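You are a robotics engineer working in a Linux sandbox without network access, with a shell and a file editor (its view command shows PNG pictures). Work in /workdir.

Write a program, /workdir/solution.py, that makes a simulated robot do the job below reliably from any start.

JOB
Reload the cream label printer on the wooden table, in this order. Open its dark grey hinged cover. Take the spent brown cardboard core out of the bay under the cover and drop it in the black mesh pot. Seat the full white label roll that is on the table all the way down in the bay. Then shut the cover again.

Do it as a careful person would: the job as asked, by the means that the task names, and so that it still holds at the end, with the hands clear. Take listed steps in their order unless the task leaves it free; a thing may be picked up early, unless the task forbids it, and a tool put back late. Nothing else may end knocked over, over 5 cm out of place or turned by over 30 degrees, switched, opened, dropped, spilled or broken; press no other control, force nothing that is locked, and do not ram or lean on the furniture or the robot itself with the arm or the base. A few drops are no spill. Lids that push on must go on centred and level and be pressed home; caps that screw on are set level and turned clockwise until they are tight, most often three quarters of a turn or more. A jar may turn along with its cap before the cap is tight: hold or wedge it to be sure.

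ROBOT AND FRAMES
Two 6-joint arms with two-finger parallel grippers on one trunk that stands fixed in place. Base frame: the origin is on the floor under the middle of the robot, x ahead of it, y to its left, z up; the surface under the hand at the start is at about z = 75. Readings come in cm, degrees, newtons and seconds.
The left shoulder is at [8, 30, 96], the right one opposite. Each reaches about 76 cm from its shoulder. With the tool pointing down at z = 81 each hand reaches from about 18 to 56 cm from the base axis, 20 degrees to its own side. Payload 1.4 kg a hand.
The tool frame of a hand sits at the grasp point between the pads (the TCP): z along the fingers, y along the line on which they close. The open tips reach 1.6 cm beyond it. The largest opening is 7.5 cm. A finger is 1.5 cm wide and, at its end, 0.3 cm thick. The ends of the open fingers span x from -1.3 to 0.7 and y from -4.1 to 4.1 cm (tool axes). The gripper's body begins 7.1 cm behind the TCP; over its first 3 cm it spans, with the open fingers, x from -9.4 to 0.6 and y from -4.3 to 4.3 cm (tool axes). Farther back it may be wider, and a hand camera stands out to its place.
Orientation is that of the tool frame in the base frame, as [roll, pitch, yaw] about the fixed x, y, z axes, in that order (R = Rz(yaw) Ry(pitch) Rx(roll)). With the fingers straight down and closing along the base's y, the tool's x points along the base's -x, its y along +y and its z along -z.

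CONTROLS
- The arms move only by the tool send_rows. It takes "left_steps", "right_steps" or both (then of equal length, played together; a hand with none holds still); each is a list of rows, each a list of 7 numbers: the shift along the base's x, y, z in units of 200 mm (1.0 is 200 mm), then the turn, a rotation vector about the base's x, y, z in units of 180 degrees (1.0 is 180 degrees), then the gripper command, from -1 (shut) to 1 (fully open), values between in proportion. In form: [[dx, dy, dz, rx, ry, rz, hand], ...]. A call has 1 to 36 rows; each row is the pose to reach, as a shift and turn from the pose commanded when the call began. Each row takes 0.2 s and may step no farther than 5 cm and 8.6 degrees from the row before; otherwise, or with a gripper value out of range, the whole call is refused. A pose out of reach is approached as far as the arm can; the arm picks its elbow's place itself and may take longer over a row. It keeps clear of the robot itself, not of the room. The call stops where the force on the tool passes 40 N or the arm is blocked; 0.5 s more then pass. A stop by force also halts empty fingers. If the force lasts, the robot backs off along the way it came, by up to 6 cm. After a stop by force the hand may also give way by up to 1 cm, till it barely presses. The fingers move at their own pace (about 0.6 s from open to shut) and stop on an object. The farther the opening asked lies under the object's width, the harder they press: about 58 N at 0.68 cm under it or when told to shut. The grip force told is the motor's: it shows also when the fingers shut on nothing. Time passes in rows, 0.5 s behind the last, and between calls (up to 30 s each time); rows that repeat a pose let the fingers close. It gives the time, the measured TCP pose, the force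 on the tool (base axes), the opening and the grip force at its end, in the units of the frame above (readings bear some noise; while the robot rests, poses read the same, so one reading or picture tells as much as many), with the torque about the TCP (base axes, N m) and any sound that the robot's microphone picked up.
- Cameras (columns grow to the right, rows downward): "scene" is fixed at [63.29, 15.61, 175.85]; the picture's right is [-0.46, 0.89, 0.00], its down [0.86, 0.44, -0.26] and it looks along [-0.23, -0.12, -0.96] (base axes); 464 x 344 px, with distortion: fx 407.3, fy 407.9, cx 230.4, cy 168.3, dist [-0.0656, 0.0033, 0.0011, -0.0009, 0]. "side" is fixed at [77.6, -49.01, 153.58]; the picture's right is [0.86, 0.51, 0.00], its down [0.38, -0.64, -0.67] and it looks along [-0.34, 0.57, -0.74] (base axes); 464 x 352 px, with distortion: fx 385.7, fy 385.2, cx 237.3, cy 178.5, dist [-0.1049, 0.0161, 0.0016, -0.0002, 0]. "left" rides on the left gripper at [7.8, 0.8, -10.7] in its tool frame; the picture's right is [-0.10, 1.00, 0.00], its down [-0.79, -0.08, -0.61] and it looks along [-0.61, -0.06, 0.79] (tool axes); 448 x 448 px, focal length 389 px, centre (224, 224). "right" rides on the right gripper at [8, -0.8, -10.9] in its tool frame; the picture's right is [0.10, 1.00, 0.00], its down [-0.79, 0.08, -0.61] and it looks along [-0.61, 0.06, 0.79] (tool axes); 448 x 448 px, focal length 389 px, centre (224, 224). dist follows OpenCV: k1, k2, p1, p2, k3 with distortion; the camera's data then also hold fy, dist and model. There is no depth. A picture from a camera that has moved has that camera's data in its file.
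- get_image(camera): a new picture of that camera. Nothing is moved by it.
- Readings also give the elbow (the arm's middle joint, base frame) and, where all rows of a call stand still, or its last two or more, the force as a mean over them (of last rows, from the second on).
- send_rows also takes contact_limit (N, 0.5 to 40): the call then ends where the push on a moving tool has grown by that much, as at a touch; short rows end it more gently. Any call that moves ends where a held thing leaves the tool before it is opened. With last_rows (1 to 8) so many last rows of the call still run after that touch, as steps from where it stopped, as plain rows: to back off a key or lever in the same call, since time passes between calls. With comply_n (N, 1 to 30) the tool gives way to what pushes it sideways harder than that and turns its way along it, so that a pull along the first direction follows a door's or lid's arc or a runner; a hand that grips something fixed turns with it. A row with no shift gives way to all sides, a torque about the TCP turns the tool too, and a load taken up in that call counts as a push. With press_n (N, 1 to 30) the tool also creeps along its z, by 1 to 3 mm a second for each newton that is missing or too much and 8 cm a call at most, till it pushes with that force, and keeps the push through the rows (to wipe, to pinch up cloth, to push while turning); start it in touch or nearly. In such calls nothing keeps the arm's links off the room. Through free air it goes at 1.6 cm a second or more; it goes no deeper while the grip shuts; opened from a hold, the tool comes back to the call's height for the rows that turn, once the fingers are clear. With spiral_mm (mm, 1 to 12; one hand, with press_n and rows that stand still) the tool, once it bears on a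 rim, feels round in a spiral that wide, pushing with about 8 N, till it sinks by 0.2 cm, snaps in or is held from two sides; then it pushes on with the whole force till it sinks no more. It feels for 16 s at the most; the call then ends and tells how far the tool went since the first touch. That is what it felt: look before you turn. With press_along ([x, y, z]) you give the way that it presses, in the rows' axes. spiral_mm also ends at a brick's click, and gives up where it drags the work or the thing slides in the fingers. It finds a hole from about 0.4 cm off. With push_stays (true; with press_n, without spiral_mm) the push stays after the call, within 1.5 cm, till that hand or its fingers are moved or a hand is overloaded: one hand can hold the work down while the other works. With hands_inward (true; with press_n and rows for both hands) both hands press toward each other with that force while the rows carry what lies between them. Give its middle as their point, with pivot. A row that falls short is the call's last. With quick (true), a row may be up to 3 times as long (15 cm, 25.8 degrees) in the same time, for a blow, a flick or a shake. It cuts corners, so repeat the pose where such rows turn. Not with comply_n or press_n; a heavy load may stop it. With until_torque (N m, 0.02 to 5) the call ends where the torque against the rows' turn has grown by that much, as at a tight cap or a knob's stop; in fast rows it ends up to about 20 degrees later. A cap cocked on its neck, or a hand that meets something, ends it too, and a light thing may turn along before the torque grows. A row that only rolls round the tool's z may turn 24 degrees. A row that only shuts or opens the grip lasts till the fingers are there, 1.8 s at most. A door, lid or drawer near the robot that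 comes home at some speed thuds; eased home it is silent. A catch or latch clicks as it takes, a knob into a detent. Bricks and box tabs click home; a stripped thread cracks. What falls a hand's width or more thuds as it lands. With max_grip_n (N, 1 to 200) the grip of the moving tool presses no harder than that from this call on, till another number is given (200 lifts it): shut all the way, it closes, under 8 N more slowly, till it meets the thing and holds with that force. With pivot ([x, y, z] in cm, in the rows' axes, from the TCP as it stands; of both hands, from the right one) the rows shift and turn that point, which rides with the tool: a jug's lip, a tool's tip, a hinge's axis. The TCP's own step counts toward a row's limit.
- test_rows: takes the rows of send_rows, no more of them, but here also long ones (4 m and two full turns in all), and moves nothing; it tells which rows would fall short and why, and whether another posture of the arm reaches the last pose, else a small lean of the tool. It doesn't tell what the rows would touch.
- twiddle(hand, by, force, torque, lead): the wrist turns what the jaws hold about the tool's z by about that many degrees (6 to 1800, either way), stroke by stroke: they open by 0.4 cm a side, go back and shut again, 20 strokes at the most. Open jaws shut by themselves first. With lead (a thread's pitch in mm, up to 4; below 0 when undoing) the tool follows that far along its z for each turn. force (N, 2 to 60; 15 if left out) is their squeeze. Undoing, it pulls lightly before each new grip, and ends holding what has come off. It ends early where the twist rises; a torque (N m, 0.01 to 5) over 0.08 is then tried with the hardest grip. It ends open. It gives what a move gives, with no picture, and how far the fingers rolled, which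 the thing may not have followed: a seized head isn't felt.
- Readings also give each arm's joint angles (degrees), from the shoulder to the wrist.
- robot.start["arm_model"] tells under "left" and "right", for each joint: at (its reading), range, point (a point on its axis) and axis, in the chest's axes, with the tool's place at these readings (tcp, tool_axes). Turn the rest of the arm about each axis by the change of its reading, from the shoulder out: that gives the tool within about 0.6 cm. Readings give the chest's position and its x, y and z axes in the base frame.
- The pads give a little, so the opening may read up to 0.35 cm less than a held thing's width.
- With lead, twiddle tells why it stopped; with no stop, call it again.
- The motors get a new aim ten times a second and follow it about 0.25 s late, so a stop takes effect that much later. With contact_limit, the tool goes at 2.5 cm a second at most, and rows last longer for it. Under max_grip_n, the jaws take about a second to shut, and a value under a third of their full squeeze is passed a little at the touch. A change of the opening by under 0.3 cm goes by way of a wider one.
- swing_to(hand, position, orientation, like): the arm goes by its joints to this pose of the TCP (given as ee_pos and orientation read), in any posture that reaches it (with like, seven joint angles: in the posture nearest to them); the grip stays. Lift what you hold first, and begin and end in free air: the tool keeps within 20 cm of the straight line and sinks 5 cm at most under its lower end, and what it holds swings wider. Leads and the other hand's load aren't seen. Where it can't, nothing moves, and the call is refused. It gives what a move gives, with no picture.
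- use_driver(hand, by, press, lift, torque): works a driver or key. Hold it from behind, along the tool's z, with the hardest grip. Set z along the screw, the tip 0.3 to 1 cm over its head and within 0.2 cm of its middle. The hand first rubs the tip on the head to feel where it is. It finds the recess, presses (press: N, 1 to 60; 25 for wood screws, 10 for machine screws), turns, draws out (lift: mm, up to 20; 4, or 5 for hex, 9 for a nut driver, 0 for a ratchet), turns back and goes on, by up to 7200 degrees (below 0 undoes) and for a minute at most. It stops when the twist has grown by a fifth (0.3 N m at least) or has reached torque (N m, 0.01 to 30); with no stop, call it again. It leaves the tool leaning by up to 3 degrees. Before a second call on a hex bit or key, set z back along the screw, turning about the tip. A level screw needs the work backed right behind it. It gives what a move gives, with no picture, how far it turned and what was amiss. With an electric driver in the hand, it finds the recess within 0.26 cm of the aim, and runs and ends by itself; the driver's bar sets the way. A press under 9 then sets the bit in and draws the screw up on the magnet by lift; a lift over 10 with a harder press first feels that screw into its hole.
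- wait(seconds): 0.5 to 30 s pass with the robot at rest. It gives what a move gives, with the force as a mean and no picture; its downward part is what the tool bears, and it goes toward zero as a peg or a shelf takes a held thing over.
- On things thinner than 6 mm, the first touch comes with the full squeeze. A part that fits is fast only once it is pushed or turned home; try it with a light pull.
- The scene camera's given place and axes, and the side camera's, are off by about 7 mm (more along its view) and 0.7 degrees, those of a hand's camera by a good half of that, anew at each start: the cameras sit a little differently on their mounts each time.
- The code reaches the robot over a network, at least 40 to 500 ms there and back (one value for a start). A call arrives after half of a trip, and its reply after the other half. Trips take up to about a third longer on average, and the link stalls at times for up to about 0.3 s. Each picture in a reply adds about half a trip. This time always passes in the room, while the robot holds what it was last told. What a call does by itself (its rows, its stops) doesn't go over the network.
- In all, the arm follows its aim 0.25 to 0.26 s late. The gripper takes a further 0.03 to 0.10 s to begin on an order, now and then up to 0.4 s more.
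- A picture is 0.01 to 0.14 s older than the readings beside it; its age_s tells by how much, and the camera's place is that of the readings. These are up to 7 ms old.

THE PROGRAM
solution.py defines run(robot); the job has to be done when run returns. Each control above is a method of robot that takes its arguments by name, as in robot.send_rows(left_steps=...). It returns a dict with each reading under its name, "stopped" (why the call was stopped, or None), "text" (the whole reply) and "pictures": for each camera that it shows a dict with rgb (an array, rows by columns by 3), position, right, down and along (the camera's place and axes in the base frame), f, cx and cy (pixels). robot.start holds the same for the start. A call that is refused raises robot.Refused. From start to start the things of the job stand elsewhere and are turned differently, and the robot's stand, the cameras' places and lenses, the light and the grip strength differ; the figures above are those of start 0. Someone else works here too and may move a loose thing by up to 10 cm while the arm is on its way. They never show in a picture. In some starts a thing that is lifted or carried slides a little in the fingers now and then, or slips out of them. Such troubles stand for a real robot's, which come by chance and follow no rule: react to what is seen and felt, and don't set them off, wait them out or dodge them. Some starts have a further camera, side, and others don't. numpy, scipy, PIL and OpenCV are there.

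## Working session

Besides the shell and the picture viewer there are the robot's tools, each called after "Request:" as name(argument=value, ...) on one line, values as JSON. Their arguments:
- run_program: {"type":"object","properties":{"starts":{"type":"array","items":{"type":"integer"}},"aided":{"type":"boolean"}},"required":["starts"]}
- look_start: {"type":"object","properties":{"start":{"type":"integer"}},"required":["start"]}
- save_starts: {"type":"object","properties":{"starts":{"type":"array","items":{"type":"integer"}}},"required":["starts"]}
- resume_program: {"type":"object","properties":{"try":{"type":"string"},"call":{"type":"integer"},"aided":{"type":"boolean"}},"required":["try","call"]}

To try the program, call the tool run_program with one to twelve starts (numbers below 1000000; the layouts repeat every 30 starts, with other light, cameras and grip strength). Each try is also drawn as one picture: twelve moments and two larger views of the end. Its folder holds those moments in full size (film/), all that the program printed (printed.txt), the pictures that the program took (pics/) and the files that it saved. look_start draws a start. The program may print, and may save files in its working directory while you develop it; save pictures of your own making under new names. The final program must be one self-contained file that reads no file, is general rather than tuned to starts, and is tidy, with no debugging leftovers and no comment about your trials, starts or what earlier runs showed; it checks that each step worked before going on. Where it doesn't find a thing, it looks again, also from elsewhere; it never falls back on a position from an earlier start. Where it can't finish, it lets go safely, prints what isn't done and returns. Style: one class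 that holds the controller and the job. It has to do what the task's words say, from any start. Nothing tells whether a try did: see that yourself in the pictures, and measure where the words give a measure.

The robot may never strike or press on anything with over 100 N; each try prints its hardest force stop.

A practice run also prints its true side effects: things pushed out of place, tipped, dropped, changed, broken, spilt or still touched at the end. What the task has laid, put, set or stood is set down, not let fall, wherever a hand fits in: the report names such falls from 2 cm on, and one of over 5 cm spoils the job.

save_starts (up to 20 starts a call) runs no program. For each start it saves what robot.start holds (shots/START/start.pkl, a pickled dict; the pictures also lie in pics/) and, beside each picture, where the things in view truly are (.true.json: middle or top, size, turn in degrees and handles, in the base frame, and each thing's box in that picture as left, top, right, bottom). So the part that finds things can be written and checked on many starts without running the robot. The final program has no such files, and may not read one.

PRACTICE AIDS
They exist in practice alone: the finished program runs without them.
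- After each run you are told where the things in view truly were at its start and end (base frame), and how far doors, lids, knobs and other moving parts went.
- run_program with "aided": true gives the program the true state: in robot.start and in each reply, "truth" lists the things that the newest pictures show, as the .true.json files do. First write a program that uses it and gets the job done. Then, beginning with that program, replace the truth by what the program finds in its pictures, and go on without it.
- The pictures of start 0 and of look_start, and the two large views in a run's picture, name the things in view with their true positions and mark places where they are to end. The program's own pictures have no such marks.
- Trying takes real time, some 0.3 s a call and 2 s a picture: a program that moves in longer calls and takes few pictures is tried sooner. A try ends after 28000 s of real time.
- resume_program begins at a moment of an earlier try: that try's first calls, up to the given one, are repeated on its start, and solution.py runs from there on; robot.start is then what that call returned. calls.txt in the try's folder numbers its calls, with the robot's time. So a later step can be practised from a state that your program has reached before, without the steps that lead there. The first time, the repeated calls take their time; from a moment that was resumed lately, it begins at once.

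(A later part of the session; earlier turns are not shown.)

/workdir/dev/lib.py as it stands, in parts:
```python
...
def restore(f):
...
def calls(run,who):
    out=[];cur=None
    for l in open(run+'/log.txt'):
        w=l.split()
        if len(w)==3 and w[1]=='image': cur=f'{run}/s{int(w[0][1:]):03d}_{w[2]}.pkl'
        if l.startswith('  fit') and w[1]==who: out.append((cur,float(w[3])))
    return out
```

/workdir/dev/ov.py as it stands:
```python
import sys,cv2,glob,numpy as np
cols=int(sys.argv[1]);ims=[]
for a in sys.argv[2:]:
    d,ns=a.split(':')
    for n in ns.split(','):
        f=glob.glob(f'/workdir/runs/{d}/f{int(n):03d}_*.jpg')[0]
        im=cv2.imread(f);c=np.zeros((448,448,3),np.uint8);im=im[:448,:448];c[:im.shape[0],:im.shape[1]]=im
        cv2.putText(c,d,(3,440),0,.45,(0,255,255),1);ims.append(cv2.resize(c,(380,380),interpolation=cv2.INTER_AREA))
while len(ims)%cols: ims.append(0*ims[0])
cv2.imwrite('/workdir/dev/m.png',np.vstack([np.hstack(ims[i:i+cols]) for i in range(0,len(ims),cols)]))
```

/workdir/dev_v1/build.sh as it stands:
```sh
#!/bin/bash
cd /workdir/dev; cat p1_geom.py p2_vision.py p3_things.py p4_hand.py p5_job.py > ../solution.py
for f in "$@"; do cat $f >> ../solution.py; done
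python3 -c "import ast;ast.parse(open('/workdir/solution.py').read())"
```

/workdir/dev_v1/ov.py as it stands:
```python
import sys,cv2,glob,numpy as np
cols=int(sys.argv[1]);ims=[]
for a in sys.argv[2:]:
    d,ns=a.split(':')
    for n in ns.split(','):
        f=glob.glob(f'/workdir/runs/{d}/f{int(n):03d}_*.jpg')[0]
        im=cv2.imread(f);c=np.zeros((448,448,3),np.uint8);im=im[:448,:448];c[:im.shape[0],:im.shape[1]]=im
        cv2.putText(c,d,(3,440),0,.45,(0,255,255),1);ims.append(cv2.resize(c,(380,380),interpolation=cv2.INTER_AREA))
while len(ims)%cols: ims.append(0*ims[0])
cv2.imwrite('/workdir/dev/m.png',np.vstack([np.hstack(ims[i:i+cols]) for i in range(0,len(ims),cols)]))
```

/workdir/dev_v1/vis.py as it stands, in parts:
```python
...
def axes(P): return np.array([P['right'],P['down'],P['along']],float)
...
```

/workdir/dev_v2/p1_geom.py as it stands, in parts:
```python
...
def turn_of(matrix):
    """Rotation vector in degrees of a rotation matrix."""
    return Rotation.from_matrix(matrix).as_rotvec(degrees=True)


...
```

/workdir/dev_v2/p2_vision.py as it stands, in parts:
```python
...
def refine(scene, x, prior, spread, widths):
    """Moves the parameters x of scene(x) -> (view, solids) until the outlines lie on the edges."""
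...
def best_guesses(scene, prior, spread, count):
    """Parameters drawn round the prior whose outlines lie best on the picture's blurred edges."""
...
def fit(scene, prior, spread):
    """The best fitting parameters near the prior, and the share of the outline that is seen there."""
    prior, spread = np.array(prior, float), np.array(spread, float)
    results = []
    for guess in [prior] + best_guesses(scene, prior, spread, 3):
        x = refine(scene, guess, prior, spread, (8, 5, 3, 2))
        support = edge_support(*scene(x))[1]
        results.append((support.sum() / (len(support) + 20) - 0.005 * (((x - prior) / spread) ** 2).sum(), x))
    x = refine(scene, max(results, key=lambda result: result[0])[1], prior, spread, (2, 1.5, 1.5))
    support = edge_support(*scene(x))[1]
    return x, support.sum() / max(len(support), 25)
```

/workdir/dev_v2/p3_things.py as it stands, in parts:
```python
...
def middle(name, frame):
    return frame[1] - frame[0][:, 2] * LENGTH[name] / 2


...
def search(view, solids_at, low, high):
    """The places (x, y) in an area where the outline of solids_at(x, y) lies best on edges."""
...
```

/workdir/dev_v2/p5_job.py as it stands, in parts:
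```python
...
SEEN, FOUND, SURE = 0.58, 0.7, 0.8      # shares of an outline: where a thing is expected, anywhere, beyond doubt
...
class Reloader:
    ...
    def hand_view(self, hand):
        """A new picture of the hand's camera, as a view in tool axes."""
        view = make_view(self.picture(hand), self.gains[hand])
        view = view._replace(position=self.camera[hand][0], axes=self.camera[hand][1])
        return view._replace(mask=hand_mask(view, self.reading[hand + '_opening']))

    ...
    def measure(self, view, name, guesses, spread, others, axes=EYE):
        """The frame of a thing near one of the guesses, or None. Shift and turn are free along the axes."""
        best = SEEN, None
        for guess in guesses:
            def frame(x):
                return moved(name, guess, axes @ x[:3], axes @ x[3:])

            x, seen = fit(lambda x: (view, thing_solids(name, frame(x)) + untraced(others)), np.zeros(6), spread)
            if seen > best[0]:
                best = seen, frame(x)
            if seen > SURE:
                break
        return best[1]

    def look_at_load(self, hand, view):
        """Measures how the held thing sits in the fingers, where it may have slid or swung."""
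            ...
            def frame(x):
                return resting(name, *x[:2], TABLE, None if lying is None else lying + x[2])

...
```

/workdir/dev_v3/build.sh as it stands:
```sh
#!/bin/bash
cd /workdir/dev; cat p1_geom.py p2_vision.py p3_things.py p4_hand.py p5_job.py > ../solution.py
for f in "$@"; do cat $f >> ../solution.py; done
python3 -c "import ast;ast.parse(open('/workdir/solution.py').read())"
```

Request:
run_program(starts=[6330,11312,27153,36094,165335,210216,273397,360039,466664,606078,780049,933351])

```text
start 6330: the program ran to its end; ended at 218 s after 126 calls; force stops 0; side effects: none; picture: runs/019_start6330/film.png
truly, at the start (base frame, cm): label printer lid middle [53.1, 3.0, 85.9], turned to -0.0 degrees (shut 0.0, open 105.0); pen pot middle [41.7, -26.8, 79.9], turned 41.0 degrees; label roll middle [58.2, 28.6, 79.0], turned -86.0 degrees; packing tape roll middle [49.9, 41.1, 81.0], turned -89.0 degrees; print button middle [43.4, 7.2, 85.6], slid to -0.0 (shut 0.0, open 0.3); printer power switch middle [43.4, -1.4, 85.6], turned to 12.0 degrees (shut -12.0, open 12.0); label printer middle [45.2, 3.0, 80.2], turned -90.0 degrees; label printer cord middle [68.3, -9.9, 78.5]; flat adapter box lid middle [83.7, 31.6, 79.8], turned to -0.0 degrees (shut 0.0, open 170.0)
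truly, at the end (base frame, cm): label printer lid middle [53.1, 3.0, 85.9], turned to -0.0 degrees (shut 0.0, open 105.0); spent label core middle [42.1, -26.7, 79.4], turned -134.0 degrees; pen pot middle [41.7, -26.8, 79.9], turned 41.0 degrees; label roll middle [53.4, 2.9, 81.0], turned -160.0 degrees; packing tape roll middle [49.9, 41.1, 81.0], turned -89.0 degrees
truly, parts that move: label printer lid turns from 0 (shut) to 105 (open) degrees: -0 at the start, -0 to 101.8 on the way, -0 at the end; print button slides from 0 (shut) to 3 (open) mm: -0 at the start, -0 to -0 on the way, -0 at the end; printer power switch turns from -12 (shut) to 12 (open) degrees: 12 at the start, 12 to 12 on the way, 12 at the end; flat adapter box lid turns from 0 (shut) to 170 (open) degrees: -0 at the start, -0 to -0 on the way, -0 at the end; gashed adapter box lid turns from 0 (shut) to 170 (open) degrees: -0 at the start, -0 to -0 on the way, -0 at the end; long box lid turns from 0 (shut) to 170 (open) degrees: -0 at the start, -0 to -0 on the way, -0 at the end; small flat box lid turns from 0 (shut) to 170 (open) degrees: -0 at the start, -0 to -0 on the way, -0 at the end
The core is in the pot, the roll is seated and the cover is shut.

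start 11312: the program ran to its end; ended at 249 s after 119 calls; force stops 0; side effects: none; picture: runs/019_start11312/film.png
truly, at the start (base frame, cm): label printer lid middle [53.1, 3.0, 85.9], turned to -0.0 degrees (shut 0.0, open 105.0); pen pot middle [44.3, -11.7, 79.9], turned 15.0 degrees; label roll middle [57.4, 24.1, 79.0], turned 8.0 degrees; packing tape roll middle [49.9, 41.1, 81.0], turned -89.0 degrees; print button middle [43.4, 7.2, 85.6], slid to -0.0 (shut 0.0, open 0.3); printer power switch middle [43.4, -1.4, 85.6], turned to 12.0 degrees (shut -12.0, open 12.0); label printer middle [45.2, 3.0, 80.2], turned -90.0 degrees; label printer cord middle [68.3, -9.9, 78.5]; flat adapter box lid middle [83.7, 31.6, 79.8], turned to -0.0 degrees (shut 0.0, open 170.0)
truly, at the end (base frame, cm): label printer lid middle [53.1, 3.0, 85.9], turned to -0.0 degrees (shut 0.0, open 105.0); spent label core middle [44.8, -11.4, 79.4], turned -105.0 degrees; pen pot middle [44.3, -11.7, 79.9], turned 15.0 degrees; label roll middle [53.2, 3.0, 81.0], turned -43.0 degrees; packing tape roll middle [49.9, 41.1, 81.0], turned -89.0 degrees; free end of the full spare tape roll middle [32.4, 84.0, 98.4], turned to 0.0 degrees (shut -10.0, open 178.0); full spare tape roll middle [31.0, 90.0, 98.4], turned -90.0 degrees
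truly, parts that move: label printer lid turns from 0 (shut) to 105 (open) degrees: -0 at the start, -0 to 100.8 on the way, -0 at the end; print button slides from 0 (shut) to 3 (open) mm: -0 at the start, -0 to -0 on the way, -0 at the end; printer power switch turns from -12 (shut) to 12 (open) degrees: 12 at the start, 12 to 12 on the way, 12 at the end; flat adapter box lid turns from 0 (shut) to 170 (open) degrees: -0 at the start, -0 to -0 on the way, -0 at the end; free end of the full spare tape roll turns from -10 (shut) to 178 (open) degrees: 0 at the start, 0 to 0 on the way, 0 at the end; gashed adapter box lid turns from 0 (shut) to 170 (open) degrees: -0 at the start, -0 to -0 on the way, -0 at the end; long box lid turns from 0 (shut) to 170 (open) degrees: -0 at the start, -0 to -0 on the way, -0 at the end
The core is in the pot, the roll is seated and the cover is shut.

start 27153: the program ran to its end; ended at 212 s after 122 calls; force stops 0; side effects: none; picture: runs/019_start27153/film.png
truly, at the start (base frame, cm): label printer lid middle [53.1, 3.0, 85.9], turned to -0.0 degrees (shut 0.0, open 105.0); pen pot middle [53.3, -22.6, 79.9], turned 20.0 degrees; label roll middle [40.5, 23.1, 79.0], turned -159.0 degrees; packing tape roll middle [49.9, 41.1, 81.0], turned -89.0 degrees; print button middle [43.4, 7.2, 85.6], slid to -0.0 (shut 0.0, open 0.3); printer power switch middle [43.4, -1.4, 85.6], turned to 12.0 degrees (shut -12.0, open 12.0); label printer middle [45.2, 3.0, 80.2], turned -90.0 degrees; label printer cord middle [68.3, -9.9, 78.5]; flat adapter box lid middle [83.7, 31.6, 79.8], turned to -0.0 degrees (shut 0.0, open 170.0)
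truly, at the end (base frame, cm): label printer lid middle [53.1, 3.0, 85.9], turned to -0.0 degrees (shut 0.0, open 105.0); spent label core middle [53.9, -22.7, 79.4], turned -129.0 degrees; pen pot middle [53.3, -22.6, 79.9], turned 20.0 degrees; label roll middle [53.2, 2.9, 81.0], turned 158.0 degrees; packing tape roll middle [49.9, 41.1, 81.0], turned -89.0 degrees; free end of the full spare tape roll middle [32.4, 84.0, 98.4], turned to 0.0 degrees (shut -10.0, open 178.0); print button middle [43.4, 7.2, 85.6], slid to -0.0 (shut 0.0, open 0.3)
truly, parts that move: label printer lid turns from 0 (shut) to 105 (open) degrees: -0 at the start, -0 to 105 on the way, -0 at the end; print button slides from 0 (shut) to 3 (open) mm: -0 at the start, -0 to -0 on the way, -0 at the end; printer power switch turns from -12 (shut) to 12 (open) degrees: 12 at the start, 12 to 12 on the way, 12 at the end; flat adapter box lid turns from 0 (shut) to 170 (open) degrees: -0 at the start, -0 to -0 on the way, -0 at the end; free end of the full spare tape roll turns from -10 (shut) to 178 (open) degrees: 0 at the start, 0 to 0 on the way, 0 at the end; gashed adapter box lid turns from 0 (shut) to 170 (open) degrees: -0 at the start, -0 to -0 on the way, -0 at the end; long box lid turns from 0 (shut) to 170 (open) degrees: -0 at the start, -0 to -0 on the way, -0 at the end
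The core is in the pot, the roll is seated and the cover is shut.

start 36094: the program ran to its end; ended at 196 s after 119 calls; force stops 0; side effects: none; picture: runs/019_start36094/film.png
truly, at the start (base frame, cm): label printer lid middle [48.1, 3.0, 85.9], turned to -0.0 degrees (shut 0.0, open 105.0); pen pot middle [45.0, -15.5, 79.9], turned 17.0 degrees; label roll middle [38.8, 28.8, 79.0], turned -156.0 degrees; packing tape roll middle [44.9, 41.1, 81.0], turned -89.0 degrees; print button middle [38.4, 7.2, 85.6], slid to -0.0 (shut 0.0, open 0.3); label printer middle [40.2, 3.0, 80.2], turned -90.0 degrees; printer power switch middle [38.4, -1.4, 85.6], turned to 12.0 degrees (shut -12.0, open 12.0); label printer cord middle [63.3, -9.9, 78.5]; flat adapter box lid middle [78.7, 31.6, 79.8], turned to -0.0 degrees (shut 0.0, open 170.0); flat adapter box middle [78.7, 31.2, 77.4], turned -92.0 degrees; gashed adapter box lid middle [78.6, 19.9, 79.8], turned to -0.0 degrees (shut 0.0, open 170.0); gashed adapter box middle [78.6, 19.5, 77.4], turned -92.0 degrees; long box lid middle [79.6, 45.4, 82.9], turned to -0.0 degrees (shut 0.0, open 170.0); small flat box lid middle [71.3, 58.1, 78.4], turned to -0.0 degrees (shut 0.0, open 170.0); label printer plug middle [74.7, -4.9, 77.1], turned -86.0 degrees; long box middle [79.6, 45.7, 78.9], turned -95.0 degrees
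truly, at the end (base frame, cm): label printer lid middle [48.1, 3.0, 85.9], turned to -0.0 degrees (shut 0.0, open 105.0); spent label core middle [45.6, -15.5, 79.4], turned -93.0 degrees; pen pot middle [45.0, -15.5, 79.9], turned 17.0 degrees; label roll middle [48.2, 2.9, 81.0], turned 156.0 degrees; packing tape roll middle [44.9, 41.1, 81.0], turned -89.0 degrees; free end of the full spare tape roll middle [27.4, 84.0, 98.4], turned to 0.0 degrees (shut -10.0, open 178.0); full spare tape roll middle [26.0, 90.0, 98.4], turned -90.0 degrees
truly, parts that move: label printer lid turns from 0 (shut) to 105 (open) degrees: -0 at the start, -0 to 100.7 on the way, -0 at the end; print button slides from 0 (shut) to 3 (open) mm: -0 at the start, -0 to -0 on the way, -0 at the end; printer power switch turns from -12 (shut) to 12 (open) degrees: 12 at the start, 12 to 12 on the way, 12 at the end; flat adapter box lid turns from 0 (shut) to 170 (open) degrees: -0 at the start, -0 to -0 on the way, -0 at the end; gashed adapter box lid turns from 0 (shut) to 170 (open) degrees: -0 at the start, -0 to -0 on the way, -0 at the end; long box lid turns from 0 (shut) to 170 (open) degrees: -0 at the start, -0 to -0 on the way, -0 at the end; small flat box lid turns from 0 (shut) to 170 (open) degrees: -0 at the start, -0 to -0 on the way, -0 at the end; free end of the full spare tape roll turns from -10 (shut) to 178 (open) degrees: 0 at the start, 0 to 0 on the way, 0 at the end
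The core is in the pot, the roll is seated and the cover is shut.

start 165335: the program ran to its end; ended at 214 s after 123 calls; force stops 0; side effects: none; picture: runs/019_start165335/film.png
truly, at the start (base frame, cm): label printer lid middle [58.1, 3.0, 85.9], turned to -0.0 degrees (shut 0.0, open 105.0); pen pot middle [49.7, -28.8, 79.9], turned 54.0 degrees; label roll middle [45.6, 17.6, 79.0], turned -160.0 degrees; packing tape roll middle [54.9, 41.1, 81.0], turned -89.0 degrees; print button middle [48.4, 7.2, 85.6], slid to -0.0 (shut 0.0, open 0.3); printer power switch middle [48.4, -1.4, 85.6], turned to 12.0 degrees (shut -12.0, open 12.0); label printer middle [50.2, 3.0, 80.2], turned -90.0 degrees; label printer cord middle [73.3, -9.9, 78.5]
truly, at the end (base frame, cm): label printer lid middle [58.1, 3.0, 85.9], turned to -0.0 degrees (shut 0.0, open 105.0); spent label core middle [49.8, -28.9, 79.4], turned -137.0 degrees; pen pot middle [49.7, -28.8, 79.9], turned 54.0 degrees; label roll middle [58.1, 2.9, 81.0], turned 168.0 degrees; packing tape roll middle [54.9, 41.1, 81.0], turned -89.0 degrees; free end of the full spare tape roll middle [37.4, 84.0, 98.4], turned to 0.0 degrees (shut -10.0, open 178.0); full spare tape roll middle [36.0, 90.0, 98.4], turned -90.0 degrees
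truly, parts that move: label printer lid turns from 0 (shut) to 105 (open) degrees: -0 at the start, -0 to 104.3 on the way, -0 at the end; print button slides from 0 (shut) to 3 (open) mm: -0 at the start, -0 to -0 on the way, -0 at the end; printer power switch turns from -12 (shut) to 12 (open) degrees: 12 at the start, 12 to 12 on the way, 12 at the end; free end of the full spare tape roll turns from -10 (shut) to 178 (open) degrees: 0 at the start, 0 to 0 on the way, 0 at the end; gashed adapter box lid turns from 0 (shut) to 170 (open) degrees: -0 at the start, -0 to -0 on the way, -0 at the end; flat adapter box lid turns from 0 (shut) to 170 (open) degrees: -0 at the start, -0 to -0 on the way, -0 at the end; long box lid turns from 0 (shut) to 170 (open) degrees: -0 at the start, -0 to -0 on the way, -0 at the end
The core is in the pot, the roll is seated and the cover is shut.

start 210216: the program ran to its end; ended at 195 s after 118 calls; force stops 0; side effects: none; picture: runs/019_start210216/film.png
truly, at the start (base frame, cm): label printer lid middle [53.1, 3.0, 85.9], turned to -0.0 degrees (shut 0.0, open 105.0); pen pot middle [43.4, -16.8, 79.9], turned 127.0 degrees; label roll middle [41.2, 25.5, 79.0], turned 158.0 degrees; packing tape roll middle [49.9, 41.1, 81.0], turned -89.0 degrees; print button middle [43.4, 7.2, 85.6], slid to -0.0 (shut 0.0, open 0.3); printer power switch middle [43.4, -1.4, 85.6], turned to 12.0 degrees (shut -12.0, open 12.0); label printer middle [45.2, 3.0, 80.2], turned -90.0 degrees; label printer cord middle [68.3, -9.9, 78.5]; flat adapter box lid middle [83.7, 31.6, 79.8], turned to -0.0 degrees (shut 0.0, open 170.0)
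truly, at the end (base frame, cm): label printer lid middle [53.1, 3.0, 85.9], turned to -0.0 degrees (shut 0.0, open 105.0); spent label core middle [44.0, -16.8, 79.4], turned -126.0 degrees; pen pot middle [43.4, -16.8, 79.9], turned 127.0 degrees; label roll middle [53.4, 2.9, 81.0], turned 106.0 degrees; packing tape roll middle [49.9, 41.1, 81.0], turned -89.0 degrees; free end of the full spare tape roll middle [32.4, 84.0, 98.4], turned to 0.0 degrees (shut -10.0, open 178.0); full spare tape roll middle [31.0, 90.0, 98.4], turned -90.0 degrees
truly, parts that move: label printer lid turns from 0 (shut) to 105 (open) degrees: -0 at the start, -0 to 103.5 on the way, -0 at the end; print button slides from 0 (shut) to 3 (open) mm: -0 at the start, -0 to -0 on the way, -0 at the end; printer power switch turns from -12 (shut) to 12 (open) degrees: 12 at the start, 12 to 12 on the way, 12 at the end; flat adapter box lid turns from 0 (shut) to 170 (open) degrees: -0 at the start, -0 to -0 on the way, -0 at the end; free end of the full spare tape roll turns from -10 (shut) to 178 (open) degrees: 0 at the start, 0 to 0 on the way, 0 at the end; gashed adapter box lid turns from 0 (shut) to 170 (open) degrees: -0 at the start, -0 to -0 on the way, -0 at the end; long box lid turns from 0 (shut) to 170 (open) degrees: -0 at the start, -0 to -0 on the way, -0 at the end
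The core is in the pot, the roll is seated and the cover is shut.

start 273397: the program ran to its end; ended at 202 s after 125 calls; force stops 0; side effects: none; picture: runs/019_start273397/film.png
truly, at the start (base frame, cm): label printer lid middle [58.1, 3.0, 85.9], turned to -0.0 degrees (shut 0.0, open 105.0); pen pot middle [54.9, -16.9, 79.9], turned 42.0 degrees; label roll middle [59.7, 19.6, 79.0], turned -76.0 degrees; packing tape roll middle [54.9, 41.1, 81.0], turned -89.0 degrees; print button middle [48.4, 7.2, 85.6], slid to -0.0 (shut 0.0, open 0.3); printer power switch middle [48.4, -1.4, 85.6], turned to 12.0 degrees (shut -12.0, open 12.0); label printer middle [50.2, 3.0, 80.2], turned -90.0 degrees; label printer cord middle [73.3, -9.9, 78.5]
truly, at the end (base frame, cm): label printer lid middle [58.1, 2.9, 85.9], turned to -0.0 degrees (shut 0.0, open 105.0); spent label core middle [54.9, -16.8, 79.4], turned -119.0 degrees; pen pot middle [54.9, -16.9, 79.9], turned 42.0 degrees; label roll middle [58.2, 2.9, 81.0], turned -123.0 degrees; packing tape roll middle [54.9, 41.1, 81.0], turned -89.0 degrees
truly, parts that move: label printer lid turns from 0 (shut) to 105 (open) degrees: -0 at the start, -0 to 101.4 on the way, -0 at the end; print button slides from 0 (shut) to 3 (open) mm: -0 at the start, -0 to -0 on the way, -0 at the end; printer power switch turns from -12 (shut) to 12 (open) degrees: 12 at the start, 12 to 12 on the way, 12 at the end; gashed adapter box lid turns from 0 (shut) to 170 (open) degrees: -0 at the start, -0 to -0 on the way, -0 at the end; flat adapter box lid turns from 0 (shut) to 170 (open) degrees: -0 at the start, -0 to -0 on the way, -0 at the end; long box lid turns from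 0 (shut) to 170 (open) degrees: -0 at the start, -0 to -0 on the way, -0 at the end
The core is in the pot, the roll is seated and the cover is shut.

start 360039: the program ran to its end; ended at 195 s after 120 calls; force stops 0; side effects: none; picture: runs/019_start360039/film.png
truly, at the start (base frame, cm): label printer lid middle [48.1, 3.0, 85.9], turned to -0.0 degrees (shut 0.0, open 105.0); pen pot middle [45.2, -31.3, 79.9], turned -130.0 degrees; label roll middle [46.9, 17.5, 79.0], turned -86.0 degrees; packing tape roll middle [44.9, 41.1, 81.0], turned -89.0 degrees; print button middle [38.4, 7.2, 85.6], slid to -0.0 (shut 0.0, open 0.3); label printer middle [40.2, 3.0, 80.2], turned -90.0 degrees; printer power switch middle [38.4, -1.4, 85.6], turned to 12.0 degrees (shut -12.0, open 12.0); label printer cord middle [63.3, -9.9, 78.5]; flat adapter box lid middle [78.7, 31.6, 79.8], turned to -0.0 degrees (shut 0.0, open 170.0); flat adapter box middle [78.7, 31.2, 77.4], turned -92.0 degrees; gashed adapter box lid middle [78.6, 19.9, 79.8], turned to -0.0 degrees (shut 0.0, open 170.0); gashed adapter box middle [78.6, 19.5, 77.4], turned -92.0 degrees; long box lid middle [79.6, 45.4, 82.9], turned to -0.0 degrees (shut 0.0, open 170.0); small flat box lid middle [71.3, 58.1, 78.4], turned to -0.0 degrees (shut 0.0, open 170.0); long box middle [79.6, 45.7, 78.9], turned -95.0 degrees; label printer plug middle [74.7, -4.9, 77.1], turned -86.0 degrees
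truly, at the end (base frame, cm): label printer lid middle [48.1, 3.0, 85.9], turned to -0.0 degrees (shut 0.0, open 105.0); spent label core middle [45.9, -31.2, 79.4], turned -124.0 degrees; pen pot middle [45.2, -31.3, 79.9], turned -130.0 degrees; label roll middle [48.3, 2.9, 81.0], turned -123.0 degrees; packing tape roll middle [44.9, 41.1, 81.0], turned -89.0 degrees; free end of the full spare tape roll middle [27.4, 84.0, 98.4], turned to 0.0 degrees (shut -10.0, open 178.0); full spare tape roll middle [26.0, 90.0, 98.4], turned -90.0 degrees; print button middle [38.4, 7.2, 85.6], slid to -0.0 (shut 0.0, open 0.3)
truly, parts that move: label printer lid turns from 0 (shut) to 105 (open) degrees: -0 at the start, -0 to 101.9 on the way, -0 at the end; print button slides from 0 (shut) to 3 (open) mm: -0 at the start, -0 to -0 on the way, -0 at the end; printer power switch turns from -12 (shut) to 12 (open) degrees: 12 at the start, 12 to 12 on the way, 12 at the end; flat adapter box lid turns from 0 (shut) to 170 (open) degrees: -0 at the start, -0 to -0 on the way, -0 at the end; gashed adapter box lid turns from 0 (shut) to 170 (open) degrees: -0 at the start, -0 to -0 on the way, -0 at the end; long box lid turns from 0 (shut) to 170 (open) degrees: -0 at the start, -0 to -0 on the way, -0 at the end; small flat box lid turns from 0 (shut) to 170 (open) degrees: -0 at the start, -0 to -0 on the way, -0 at the end; free end of the full spare tape roll turns from -10 (shut) to 178 (open) degrees: 0 at the start, 0 to 0 on the way, 0 at the end
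The core is in the pot, the roll is seated and the cover is shut.

start 466664: the program ran to its end; ended at 250 s after 123 calls; force stops 0; side effects: none; picture: runs/019_start466664/film.png
truly, at the start (base frame, cm): label printer lid middle [48.1, -2.0, 85.9], turned to -0.0 degrees (shut 0.0, open 105.0); pen pot middle [47.7, -24.0, 79.9], turned 49.0 degrees; label roll middle [48.8, 18.2, 79.0], turned -152.0 degrees; packing tape roll middle [44.9, 36.1, 81.0], turned -89.0 degrees; free end of the packing tape roll middle [44.8, 42.0, 79.1], turned to 0.0 degrees (shut -10.0, open 178.0); printer power switch middle [38.4, -6.4, 85.6], turned to 12.0 degrees (shut -12.0, open 12.0); print button middle [38.4, 2.2, 85.6], slid to -0.0 (shut 0.0, open 0.3); label printer middle [40.2, -2.0, 80.2], turned -90.0 degrees; label printer cord middle [63.3, -14.9, 78.5]; flat adapter box lid middle [78.7, 26.6, 79.8], turned to -0.0 degrees (shut 0.0, open 170.0); small flat box lid middle [71.3, 53.1, 78.4], turned to -0.0 degrees (shut 0.0, open 170.0); flat adapter box middle [78.7, 26.2, 77.4], turned -92.0 degrees; small flat box middle [71.7, 53.1, 76.7], turned -90.0 degrees; long box lid middle [79.6, 40.4, 82.9], turned to -0.0 degrees (shut 0.0, open 170.0); label printer plug middle [74.7, -9.9, 77.1], turned -86.0 degrees; long box middle [79.6, 40.7, 78.9], turned -95.0 degrees
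truly, at the end (base frame, cm): label printer lid middle [48.1, -2.0, 85.9], turned to -0.0 degrees (shut 0.0, open 105.0); spent label core middle [48.4, -24.1, 79.4], turned -115.0 degrees; pen pot middle [47.7, -24.0, 79.9], turned 49.0 degrees; label roll middle [48.2, -1.8, 81.0], turned 163.0 degrees; packing tape roll middle [44.9, 36.1, 81.0], turned -89.0 degrees; free end of the full spare tape roll middle [27.4, 79.0, 98.4], turned to 0.0 degrees (shut -10.0, open 178.0); full spare tape roll middle [26.0, 85.0, 98.4], turned -90.0 degrees
truly, parts that move: label printer lid turns from 0 (shut) to 105 (open) degrees: -0 at the start, -0 to 103.6 on the way, -0 at the end; free end of the packing tape roll turns from -10 (shut) to 178 (open) degrees: 0 at the start, 0 to 0 on the way, 0 at the end; printer power switch turns from -12 (shut) to 12 (open) degrees: 12 at the start, 12 to 12 on the way, 12 at the end; print button slides from 0 (shut) to 3 (open) mm: -0 at the start, -0 to -0 on the way, -0 at the end; flat adapter box lid turns from 0 (shut) to 170 (open) degrees: -0 at the start, -0 to -0 on the way, -0 at the end; small flat box lid turns from 0 (shut) to 170 (open) degrees: -0 at the start, -0 to -0 on the way, -0 at the end; long box lid turns from 0 (shut) to 170 (open) degrees: -0 at the start, -0 to -0 on the way, -0 at the end; free end of the full spare tape roll turns from -10 (shut) to 178 (open) degrees: 0 at the start, 0 to 0 on the way, 0 at the end
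The core is in the pot, the roll is seated and the cover is shut.

start 606078: the program ran to its end; ended at 262 s after 129 calls; force stops 0; side effects: none; picture: runs/019_start606078/film.png
truly, at the start (base frame, cm): label printer lid middle [58.1, 3.0, 85.9], turned to -0.0 degrees (shut 0.0, open 105.0); pen pot middle [47.4, -14.0, 79.9], turned -51.0 degrees; label roll middle [62.1, 24.7, 79.0], turned 41.0 degrees; packing tape roll middle [54.9, 41.1, 81.0], turned -89.0 degrees; print button middle [48.4, 7.2, 85.6], slid to -0.0 (shut 0.0, open 0.3); printer power switch middle [48.4, -1.4, 85.6], turned to 12.0 degrees (shut -12.0, open 12.0); label printer middle [50.2, 3.0, 80.2], turned -90.0 degrees; label printer cord middle [73.3, -9.9, 78.5]
truly, at the end (base frame, cm): label printer lid middle [58.1, 3.0, 85.9], turned to -0.0 degrees (shut 0.0, open 105.0); spent label core middle [47.6, -14.0, 79.4], turned -113.0 degrees; pen pot middle [47.4, -14.0, 79.9], turned -51.0 degrees; label roll middle [58.1, 3.1, 81.0], turned -6.0 degrees; packing tape roll middle [54.9, 41.1, 81.0], turned -89.0 degrees; free end of the full spare tape roll middle [37.4, 84.0, 98.4], turned to 0.0 degrees (shut -10.0, open 178.0)
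truly, parts that move: label printer lid turns from 0 (shut) to 105 (open) degrees: -0 at the start, -0 to 102.3 on the way, -0 at the end; print button slides from 0 (shut) to 3 (open) mm: -0 at the start, -0 to -0 on the way, -0 at the end; printer power switch turns from -12 (shut) to 12 (open) degrees: 12 at the start, 12 to 12 on the way, 12 at the end; free end of the full spare tape roll turns from -10 (shut) to 178 (open) degrees: 0 at the start, 0 to 0 on the way, 0 at the end; gashed adapter box lid turns from 0 (shut) to 170 (open) degrees: -0 at the start, -0 to -0 on the way, -0 at the end; flat adapter box lid turns from 0 (shut) to 170 (open) degrees: -0 at the start, -0 to -0 on the way, -0 at the end; long box lid turns from 0 (shut) to 170 (open) degrees: -0 at the start, -0 to -0 on the way, -0 at the end
The core is in the pot, the roll is seated and the cover is shut.

start 780049: the program ran to its end; ended at 217 s after 120 calls; force stops 0; side effects: none; picture: runs/019_start780049/film.png
truly, at the start (base frame, cm): label printer lid middle [53.1, -2.0, 85.9], turned to -0.0 degrees (shut 0.0, open 105.0); pen pot middle [51.7, -23.8, 79.9], turned -8.0 degrees; label roll middle [49.2, 19.1, 79.0], turned 73.0 degrees; packing tape roll middle [49.9, 36.1, 81.0], turned -89.0 degrees; free end of the packing tape roll middle [49.8, 42.0, 79.1], turned to 0.0 degrees (shut -10.0, open 178.0); printer power switch middle [43.4, -6.4, 85.6], turned to 12.0 degrees (shut -12.0, open 12.0); print button middle [43.4, 2.2, 85.6], slid to -0.0 (shut 0.0, open 0.3); label printer middle [45.2, -2.0, 80.2], turned -90.0 degrees; label printer cord middle [68.3, -14.9, 78.5]; small flat box lid middle [76.3, 53.1, 78.4], turned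 to -0.0 degrees (shut 0.0, open 170.0); flat adapter box lid middle [83.7, 26.6, 79.8], turned to -0.0 degrees (shut 0.0, open 170.0)
truly, at the end (base frame, cm): label printer lid middle [53.1, -2.0, 85.9], turned to -0.0 degrees (shut 0.0, open 105.0); spent label core middle [52.5, -23.6, 79.4], turned -105.0 degrees; pen pot middle [51.7, -23.8, 79.9], turned -8.0 degrees; label roll middle [53.3, -2.2, 81.0], turned 27.0 degrees; packing tape roll middle [49.9, 36.1, 81.0], turned -89.0 degrees; free end of the full spare tape roll middle [32.4, 79.0, 98.4], turned to 0.0 degrees (shut -10.0, open 178.0); full spare tape roll middle [31.0, 85.0, 98.4], turned -90.0 degrees; twelve volt two amp adapter box middle [10.0, 86.0, 98.4], turned -87.0 degrees; twelve volt two amp adapter box lid middle [10.0, 86.4, 100.8], turned to -0.0 degrees (shut 0.0, open 170.0); printer power switch middle [43.4, -6.4, 85.6], turned to 12.0 degrees (shut -12.0, open 12.0)
truly, parts that move: label printer lid turns from 0 (shut) to 105 (open) degrees: -0 at the start, -0 to 103.3 on the way, -0 at the end; free end of the packing tape roll turns from -10 (shut) to 178 (open) degrees: 0 at the start, 0 to 0 on the way, 0 at the end; printer power switch turns from -12 (shut) to 12 (open) degrees: 12 at the start, 12 to 12 on the way, 12 at the end; print button slides from 0 (shut) to 3 (open) mm: -0 at the start, -0 to -0 on the way, -0 at the end; small flat box lid turns from 0 (shut) to 170 (open) degrees: -0 at the start, -0 to -0 on the way, -0 at the end; flat adapter box lid turns from 0 (shut) to 170 (open) degrees: -0 at the start, -0 to -0 on the way, -0 at the end; free end of the full spare tape roll turns from -10 (shut) to 178 (open) degrees: 0 at the start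, 0 to 0 on the way, 0 at the end; twelve volt two amp adapter box lid turns from 0 (shut) to 170 (open) degrees: -0 at the start, -0 to -0 on the way, -0 at the end
The core is in the pot, the roll is seated and the cover is shut.

start 933351: the program ran to its end; ended at 200 s after 119 calls; force stops 0; side effects: none; picture: runs/019_start933351/film.png
truly, at the start (base frame, cm): label printer lid middle [48.1, -2.0, 85.9], turned to -0.0 degrees (shut 0.0, open 105.0); pen pot middle [51.3, -20.1, 79.9], turned 78.0 degrees; label roll middle [50.0, 12.7, 79.0], turned -25.0 degrees; packing tape roll middle [44.9, 36.1, 81.0], turned -89.0 degrees; free end of the packing tape roll middle [44.8, 42.0, 79.1], turned to 0.0 degrees (shut -10.0, open 178.0); printer power switch middle [38.4, -6.4, 85.6], turned to 12.0 degrees (shut -12.0, open 12.0); print button middle [38.4, 2.2, 85.6], slid to -0.0 (shut 0.0, open 0.3); label printer middle [40.2, -2.0, 80.2], turned -90.0 degrees; label printer cord middle [63.3, -14.9, 78.5]; flat adapter box lid middle [78.7, 26.6, 79.8], turned to -0.0 degrees (shut 0.0, open 170.0); small flat box lid middle [71.3, 53.1, 78.4], turned to -0.0 degrees (shut 0.0, open 170.0); label printer plug middle [74.7, -9.9, 77.1], turned -86.0 degrees; flat adapter box middle [78.7, 26.2, 77.4], turned -92.0 degrees; long box lid middle [79.6, 40.4, 82.9], turned to -0.0 degrees (shut 0.0, open 170.0); gashed adapter box lid middle [78.6, 14.9, 79.8], turned to -0.0 degrees (shut 0.0, open 170.0); long box middle [79.6, 40.7, 78.9], turned -95.0 degrees
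truly, at the end (base frame, cm): label printer lid middle [48.1, -2.0, 85.9], turned to -0.0 degrees (shut 0.0, open 105.0); spent label core middle [51.9, -20.2, 79.4], turned -98.0 degrees; pen pot middle [51.3, -20.1, 79.9], turned 78.0 degrees; label roll middle [48.3, -2.2, 81.0], turned -61.0 degrees; free end of the full spare tape roll middle [27.4, 79.0, 98.4], turned to 0.0 degrees (shut -10.0, open 178.0); packing tape roll middle [44.9, 36.1, 81.0], turned -89.0 degrees; full spare tape roll middle [26.0, 85.0, 98.4], turned -90.0 degrees; twelve volt two amp adapter box middle [5.0, 86.0, 98.4], turned -87.0 degrees; printer power switch middle [38.4, -6.4, 85.6], turned to 12.0 degrees (shut -12.0, open 12.0)
truly, parts that move: label printer lid turns from 0 (shut) to 105 (open) degrees: -0 at the start, -0 to 102 on the way, -0 at the end; free end of the packing tape roll turns from -10 (shut) to 178 (open) degrees: 0 at the start, 0 to 0 on the way, 0 at the end; printer power switch turns from -12 (shut) to 12 (open) degrees: 12 at the start, 12 to 12 on the way, 12 at the end; print button slides from 0 (shut) to 3 (open) mm: -0 at the start, -0 to -0 on the way, -0 at the end; flat adapter box lid turns from 0 (shut) to 170 (open) degrees: -0 at the start, -0 to -0 on the way, -0 at the end; small flat box lid turns from 0 (shut) to 170 (open) degrees: -0 at the start, -0 to -0 on the way, -0 at the end; long box lid turns from 0 (shut) to 170 (open) degrees: -0 at the start, -0 to -0 on the way, -0 at the end; gashed adapter box lid turns from 0 (shut) to 170 (open) degrees: -0 at the start, -0 to -0 on the way, -0 at the end
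The core is in the pot, the roll is seated and the cover is shut.
```

```bash
cd /workdir/dev; mkdir -p ../dev_v3; cp p*.py dbg.py build.sh ../dev_v3/; python3 summ2.py ../runs/019_* | grep -v "^    o"; cat ../runs/019_*/log.txt | grep LEFT | python3 -c "
import sys,collections,numpy as np
d=collections.defaultdict(list)
for l in sys.stdin: w=l.split(); d[w[1],w[2]].append(float(w[3]))
for k,v in d.items(): print(k,len(v),np.percentile(v,[50,90]).round(2),sorted(v)[-3:])"
grep -h "look_at_load" ../runs/019_*/log.txt | python3 -c "
import sys,re,numpy as np
np.set_printoptions(precision=2,suppress=True)
a=np.array([[float(l.split()[3])]+[float(x) for x in re.search(r'x \[(.*?)\]',l).group(1).split()] for l in sys.stdin]); print(len(a)); print(np.percentile(a,[0,5,50,95,100],axis=0))"
```

```text
../runs/019_start11312 maxF (9.3, '30', 'open_cover/push_cover_open') low
../runs/019_start165335 maxF (11.5, '68', 'look_in_pot/travel') low
../runs/019_start210216 maxF (12.6, '92', '_settle2/settle') low
../runs/019_start27153 maxF (12.2, '95', '_settle2/settle') low 41load:0.69
../runs/019_start273397 maxF (14.2, '36', 'sight_printer/travel') low
../runs/019_start360039 maxF (11.1, '95', '_settle2/settle') low
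../runs/019_start36094 maxF (10.4, '110', 'shut_cover/travel') low
../runs/019_start466664 maxF (10.8, '96', '_settle2/settle') low 29able:0.41
../runs/019_start606078 maxF (14.3, '55', 'lift/travel') low 7prin:0.69 8prin:0.60 13prin:0.54 33load:0.45
../runs/019_start6330 maxF (10.3, '96', 'seat_roll/travel') low 8prin:0.63 13prin:0.61
../runs/019_start780049 maxF (14.2, '94', '_settle2/settle') low
../runs/019_start933351 maxF (14.0, '18', 'open_cover/lift_cover') low 9able:0.54 30able:0.50
('lift_cover', '0.25') 12 [0.14 0.21] [0.19, 0.21, 0.22]
('lift_cover', '0.15') 12 [0.08 0.11] [0.11, 0.11, 0.16]
('push_cover_open', '0.4') 12 [0.16 0.22] [0.22, 0.22, 0.25]
('push_cover_open', '0.25') 12 [0.14 0.19] [0.18, 0.19, 0.19]
('take', '0.3') 24 [0.18 0.27] [0.28, 0.28, 0.3]
('take', '0.25') 24 [0.18 0.34] [0.39, 0.39, 0.5]
('drop_core', '0.3') 36 [0.17 0.28] [0.28, 0.29, 0.29]
('take', '0.14') 36 [0.11 0.13] [0.14, 0.14, 0.14]
('seat_roll', '0.28') 48 [0.17 0.26] [0.27, 0.27, 0.28]
('shut_cover', '0.5') 12 [0.2  0.45] [0.41, 0.45, 0.48]
102
[[ 0.45 -0.65 -0.11 -0.42 -0.55 -7.85 -0.5 ]
 [ 0.79 -0.11 -0.03 -0.12 -0.26 -1.75 -0.16]
 [ 0.94  0.01  0.   -0.01 -0.01 -0.02  0.02]
 [ 0.99  0.41  0.04  0.22  0.23  6.83  0.18]
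 [ 1.    1.17  0.06  0.77  0.44 27.35  0.5 ]]
```

```bash
cd /workdir/dev; grep "look_at_load" ../runs/019_*/log.txt | python3 -c "
import sys,re
for l in sys.stdin:
    x=[float(x) for x in re.search(r'x \[(.*?)\]',l).group(1).split()]
    if abs(x[4])>4 or abs(x[0])>.5 or abs(x[2])>.4: print(l[8:].split(' dx')[0].replace('/log.txt',''))"; grep -n "fit03[0-9]" -B1 ../runs/019_start606078/log.txt | cut -c1-190 | sed -n 1,30p
```

```text
019_start210216:  fit021 look_at_load seen 0.88 n 67 cov 0.88 x [ 0.53 -0.03  0.13  0.23 -2.07 -0.16]
019_start27153:  fit035 look_at_load seen 0.78 n 112 cov 0.79 x [-0.03  0.06  0.74  0.03  7.35  0.08]
019_start27153:  fit036 look_at_load seen 0.90 n 115 cov 0.90 x [ 0.42  0.01 -0.25 -0.26 12.08  0.17]
019_start27153:  fit041 look_at_load seen 0.69 n 115 cov 0.68 x [-0.06  0.06  0.77 -0.26  7.17  0.42]
019_start27153:  fit042 look_at_load seen 0.85 n 116 cov 0.83 x [ 0.48  0.01 -0.32 -0.07 12.04 -0.05]
019_start606078:  fit030 look_at_load seen 0.79 n 65 cov 0.79 x [ 0.42 -0.03 -0.23 -0.01 10.81  0.  ]
019_start606078:  fit031 look_at_load seen 0.80 n 51 cov 0.80 x [-0.65 -0.02  0.26  0.42 -3.22 -0.5 ]
019_start606078:  fit032 look_at_load seen 0.77 n 62 cov 0.77 x [ 1.17 -0.04 -0.42 -0.16 27.35  0.07]
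019_start606078:  fit033 look_at_load seen 0.45 n 43 cov 0.45 x [-0.12 -0.11  0.71 -0.02 -2.03  0.04]
019_start606078:  fit035 look_at_load seen 0.93 n 65 cov 0.93 x [ 0.14  0.03  0.11 -0.55 -7.85  0.5 ]
97-  fit029 look_at_load seen 0.79 n 65 cov 0.79 x [-0.05 -0.03  0.    0.06 -0.22 -0.06] dx [-0.05 -0.03  0.    0.06 -0.22 -0.06]
98:  fit030 look_at_load seen 0.79 n 65 cov 0.79 x [ 0.42 -0.03 -0.23 -0.01 10.81  0.  ] dx [ 0.42 -0.03 -0.23 -0.01 10.81  0.  ]
99:  fit031 look_at_load seen 0.80 n 51 cov 0.80 x [-0.65 -0.02  0.26  0.42 -3.22 -0.5 ] dx [-0.65 -0.02  0.26  0.42 -3.22 -0.5 ]
100:  fit032 look_at_load seen 0.77 n 62 cov 0.77 x [ 1.17 -0.04 -0.42 -0.16 27.35  0.07] dx [ 1.17 -0.04 -0.42 -0.16 27.35  0.07]
101:  fit033 look_at_load seen 0.45 n 43 cov 0.45 x [-0.12 -0.11  0.71 -0.02 -2.03  0.04] dx [-0.12 -0.11  0.71 -0.02 -2.03  0.04]
102:  fit034 look_on_table seen 1.00 n 53 cov 1.00 x [ 0.33 -0.64 -0.    0.12 -0.41 -0.18] dx [ 0.33 -0.64 -0.    0.12 -0.41 -0.18]
--
108-c63 image right
109:  fit035 look_at_load seen 0.93 n 65 cov 0.93 x [ 0.14  0.03  0.11 -0.55 -7.85  0.5 ] dx [ 0.14  0.03  0.11 -0.55 -7.85  0.5 ]
110:  fit036 look_on_table seen 0.84 n 36 cov 0.84 x [ 0.08 -0.18  0.    0.06  0.17  0.21] dx [ 0.08 -0.18  0.    0.06  0.17  0.21]
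--
113-c65 image right
114:  fit037 look_on_table seen 0.94 n 61 cov 0.94 x [0.08 0.14 0.   0.15 0.39 0.29] dx [0.08 0.14 0.   0.15 0.39 0.29]
--
117-c67 image right
118:  fit038 look_on_table seen 0.82 n 72 cov 0.82 x [-0.04  0.23 -0.    0.04  0.23 -0.07] dx [-0.04  0.23 -0.    0.04  0.23 -0.07]
--
122-c71 image right
123:  fit039 look_on_table seen 0.95 n 117 cov 0.95 x [-0.13 -0.04 -0.    0.28  1.11  0.55] dx [-0.13 -0.04 -0.    0.28  1.11  0.55]
```

```bash
cd /workdir/dev; python3 ov.py 4 019_start606078:29,30,31,35 019_start27153:35,36,41,42; grep -n "fit03[4-9]\|fit04[0-9]" -B1 ../runs/019_start27153/log.txt | cut -c1-170 | sed 's/ dx.*//' | sed -n 1,32p
```

```text
137-c86 image left
138:  fit034 look_on_table seen 0.89 n 130 cov 0.88 x [ 0.12 -0.11 -0.    0.01 -0.09  0.19]
--
142-c90 image left
143:  fit035 look_at_load seen 0.78 n 112 cov 0.79 x [-0.03  0.06  0.74  0.03  7.35  0.08]
144:  fit036 look_at_load seen 0.90 n 115 cov 0.90 x [ 0.42  0.01 -0.25 -0.26 12.08  0.17]
--
146-c92 image left
147:  fit037 look_at_load seen 0.92 n 100 cov 0.91 x [ 0.09 -0.01 -0.1  -0.02  0.04 -0.09]
--
149-c94 image left
150:  fit038 look_at_printer seen 0.91 n 162 cov 1.00 x [ -0.74   1.06  -0.46  -0.91   3.     0.38 104.85]
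151:  fit039 look_at_load seen 0.94 n 89 cov 0.94 x [-0.09  0.    0.1  -0.08 -0.1   0.07]
--
156-c98 image left
157:  fit040 look_at_printer seen 0.99 n 90 cov 1.00 x [ -0.61   1.14  -0.62  -0.88   2.83   0.49 104.87]
158:  fit041 look_at_load seen 0.69 n 115 cov 0.68 x [-0.06  0.06  0.77 -0.26  7.17  0.42]
159:  fit042 look_at_load seen 0.85 n 116 cov 0.83 x [ 0.48  0.01 -0.32 -0.07 12.04 -0.05]
--
163-c101 image left
164:  fit043 look_at_printer seen 0.95 n 121 cov 1.00 x [ -0.61   1.1   -0.62  -0.82   2.63   0.91 104.96]
165:  fit044 look_at_load seen 0.91 n 112 cov 0.91 x [ 0.01 -0.01 -0.01  0.01  0.07  0.1 ]
--
168-c103 image left
169:  fit045 look_at_printer seen 0.86 n 92 cov 1.00 x [ -0.58   0.9   -0.6   -0.92   2.47   1.2  105.09]
--
175-c108 image left
176:  fit046 look_at_printer seen 0.93 n 365 cov 1.00 x [ -0.71   1.02  -0.4   -0.53   2.95   0.69 105.01]
177:  fit047 look_in_bay seen 0.93 n 121 cov 0.98 x [-0.07 -0.02  0.11 -0.2  -0.21  0.  ]
--
180-c111 image left
181:  fit048 look_at_printer seen 0.99 n 367 cov 1.00 x [ -0.75   0.97  -0.39  -0.54   2.74   0.53 105.06]
```

View /workdir/dev/m.png

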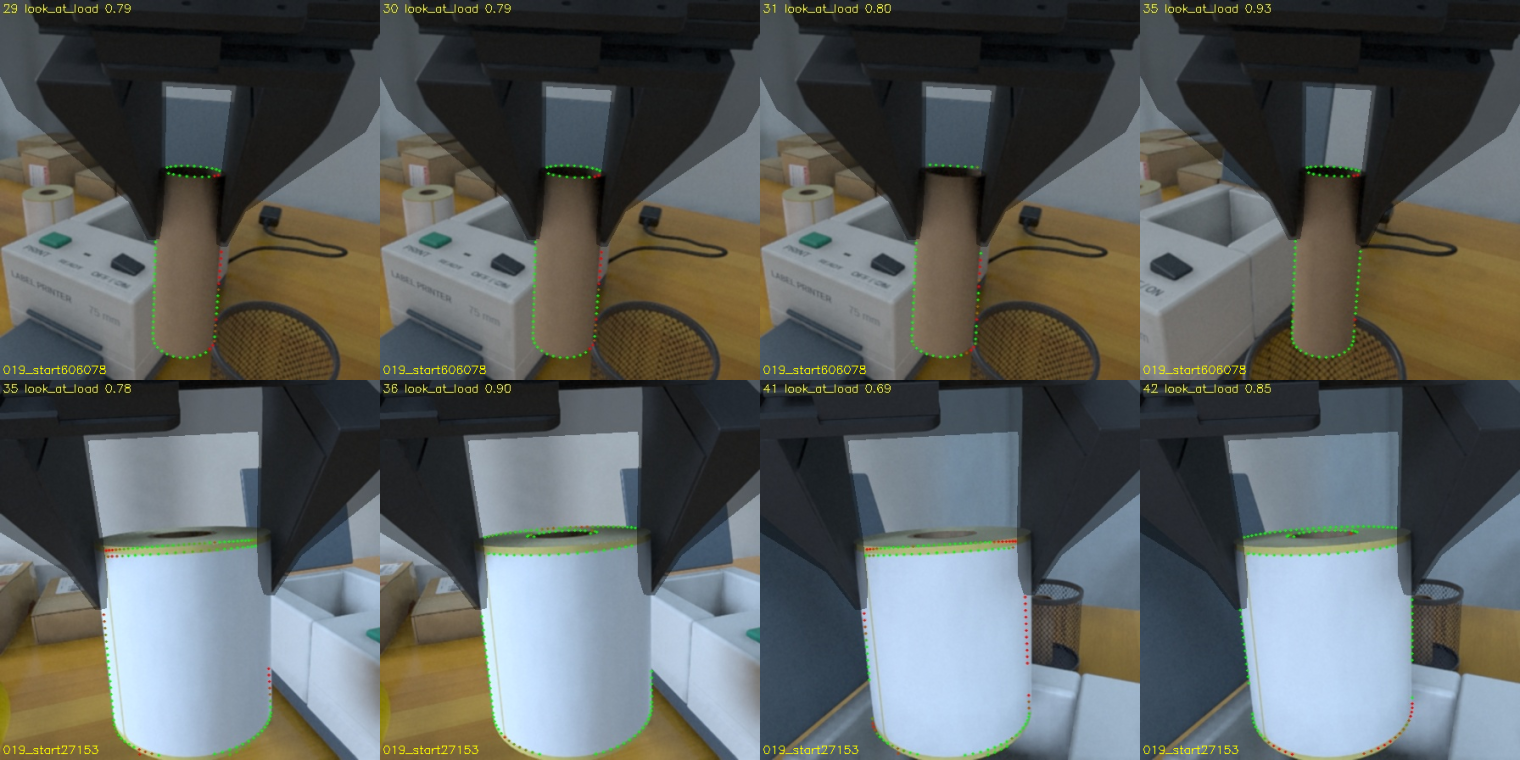

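```bash
cd /workdir/dev; python3 - <<'EOF'
s=open('p2_vision.py').read()
s=s.replace('''    for guess in [prior] + best_guesses(scene, prior, spread, 3):
        x = refine(scene, guess, prior, spread, (8, 5, 3, 2))
''','''    starts = [(guess, (8, 5, 3, 2)) for guess in [prior] + best_guesses(scene, prior, spread, 3)]
    for guess, widths in starts + [(prior, (3, 2))]:
        x = refine(scene, guess, prior, spread, widths)
''')
open('p2_vision.py','w').write(s)
s=open('p5_job.py').read()
s=s.replace('''        """The frame of a thing near one of the guesses, or None. Shift and turn are free along the axes."""
        best = SEEN, None
''','''        """The frame of a thing near one of the guesses, likeliest first, or None. The spread is along the axes."""
        best = SEEN, None
''')
s=s.replace('''            if seen > best[0]:
                best = seen, frame(x)
            if seen > SURE:
                break
        return best[1]''','''            if seen > best[0]:
                best = seen + 0.05, frame(x)
            if seen > SURE + 0.05:
                break
        return best[1]''')
open('p5_job.py','w').write(s)
EOF
cat > t24.py <<'EOF'
exec(open('lib.py').read())
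from multiprocessing import Pool
def one(f):
    cv2.setNumThreads(1)
    j,hand,d=restore(f); view=j.hand_view(hand); name,a=j.held[hand]; t0=time.time()
    j.look_at_load(hand,view); b=j.held[hand][1]
    return f,name,middle(name,b)-middle(name,a),turn_of(b[0]@a[0].T)[1],time.time()-t0
if __name__=='__main__':
    F=sorted({a for run in sorted(glob.glob('../runs/01[89]_*')) for a,b in calls(run,'look_at_load')})
    R=Pool(2).map(one,F)
    for name in('core','roll'):
        a=np.array([(*r[2],r[3],r[4]) for r in R if r[1]==name]); print(name,len(a)); print(np.percentile(a,[0,5,50,95,100],axis=0))
    for r in R:
        if abs(r[3])>3.5 or np.abs(r[2]).max()>.45: print(r[0][8:],r[1],r[2],round(r[3],1))
EOF
time python3 t24.py
```

```text
core 72
[[-0.31 -0.05 -0.25 -7.85  0.13]
 [-0.11 -0.03 -0.1  -2.04  0.13]
 [ 0.01 -0.   -0.   -0.15  0.18]
 [ 0.22  0.04  0.22  0.29  0.2 ]
 [ 0.53  0.07  0.28  1.17  0.85]]
roll 120
[[-0.13 -0.05 -0.26 -1.1   0.19]
 [-0.08 -0.02 -0.09 -0.6   0.21]
 [ 0.02 -0.   -0.02  0.01  0.29]
 [ 0.1   0.01  0.09  0.14  0.36]
 [ 0.36  0.04  0.22  0.32  1.54]]
019_start210216/s054_right.pkl core [ 0.53 -0.03  0.13] -2.1
019_start606078/s063_right.pkl core [0.14 0.03 0.11] -7.8
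real	0m28.144s
user	0m51.058s
sys	0m2.370s
```

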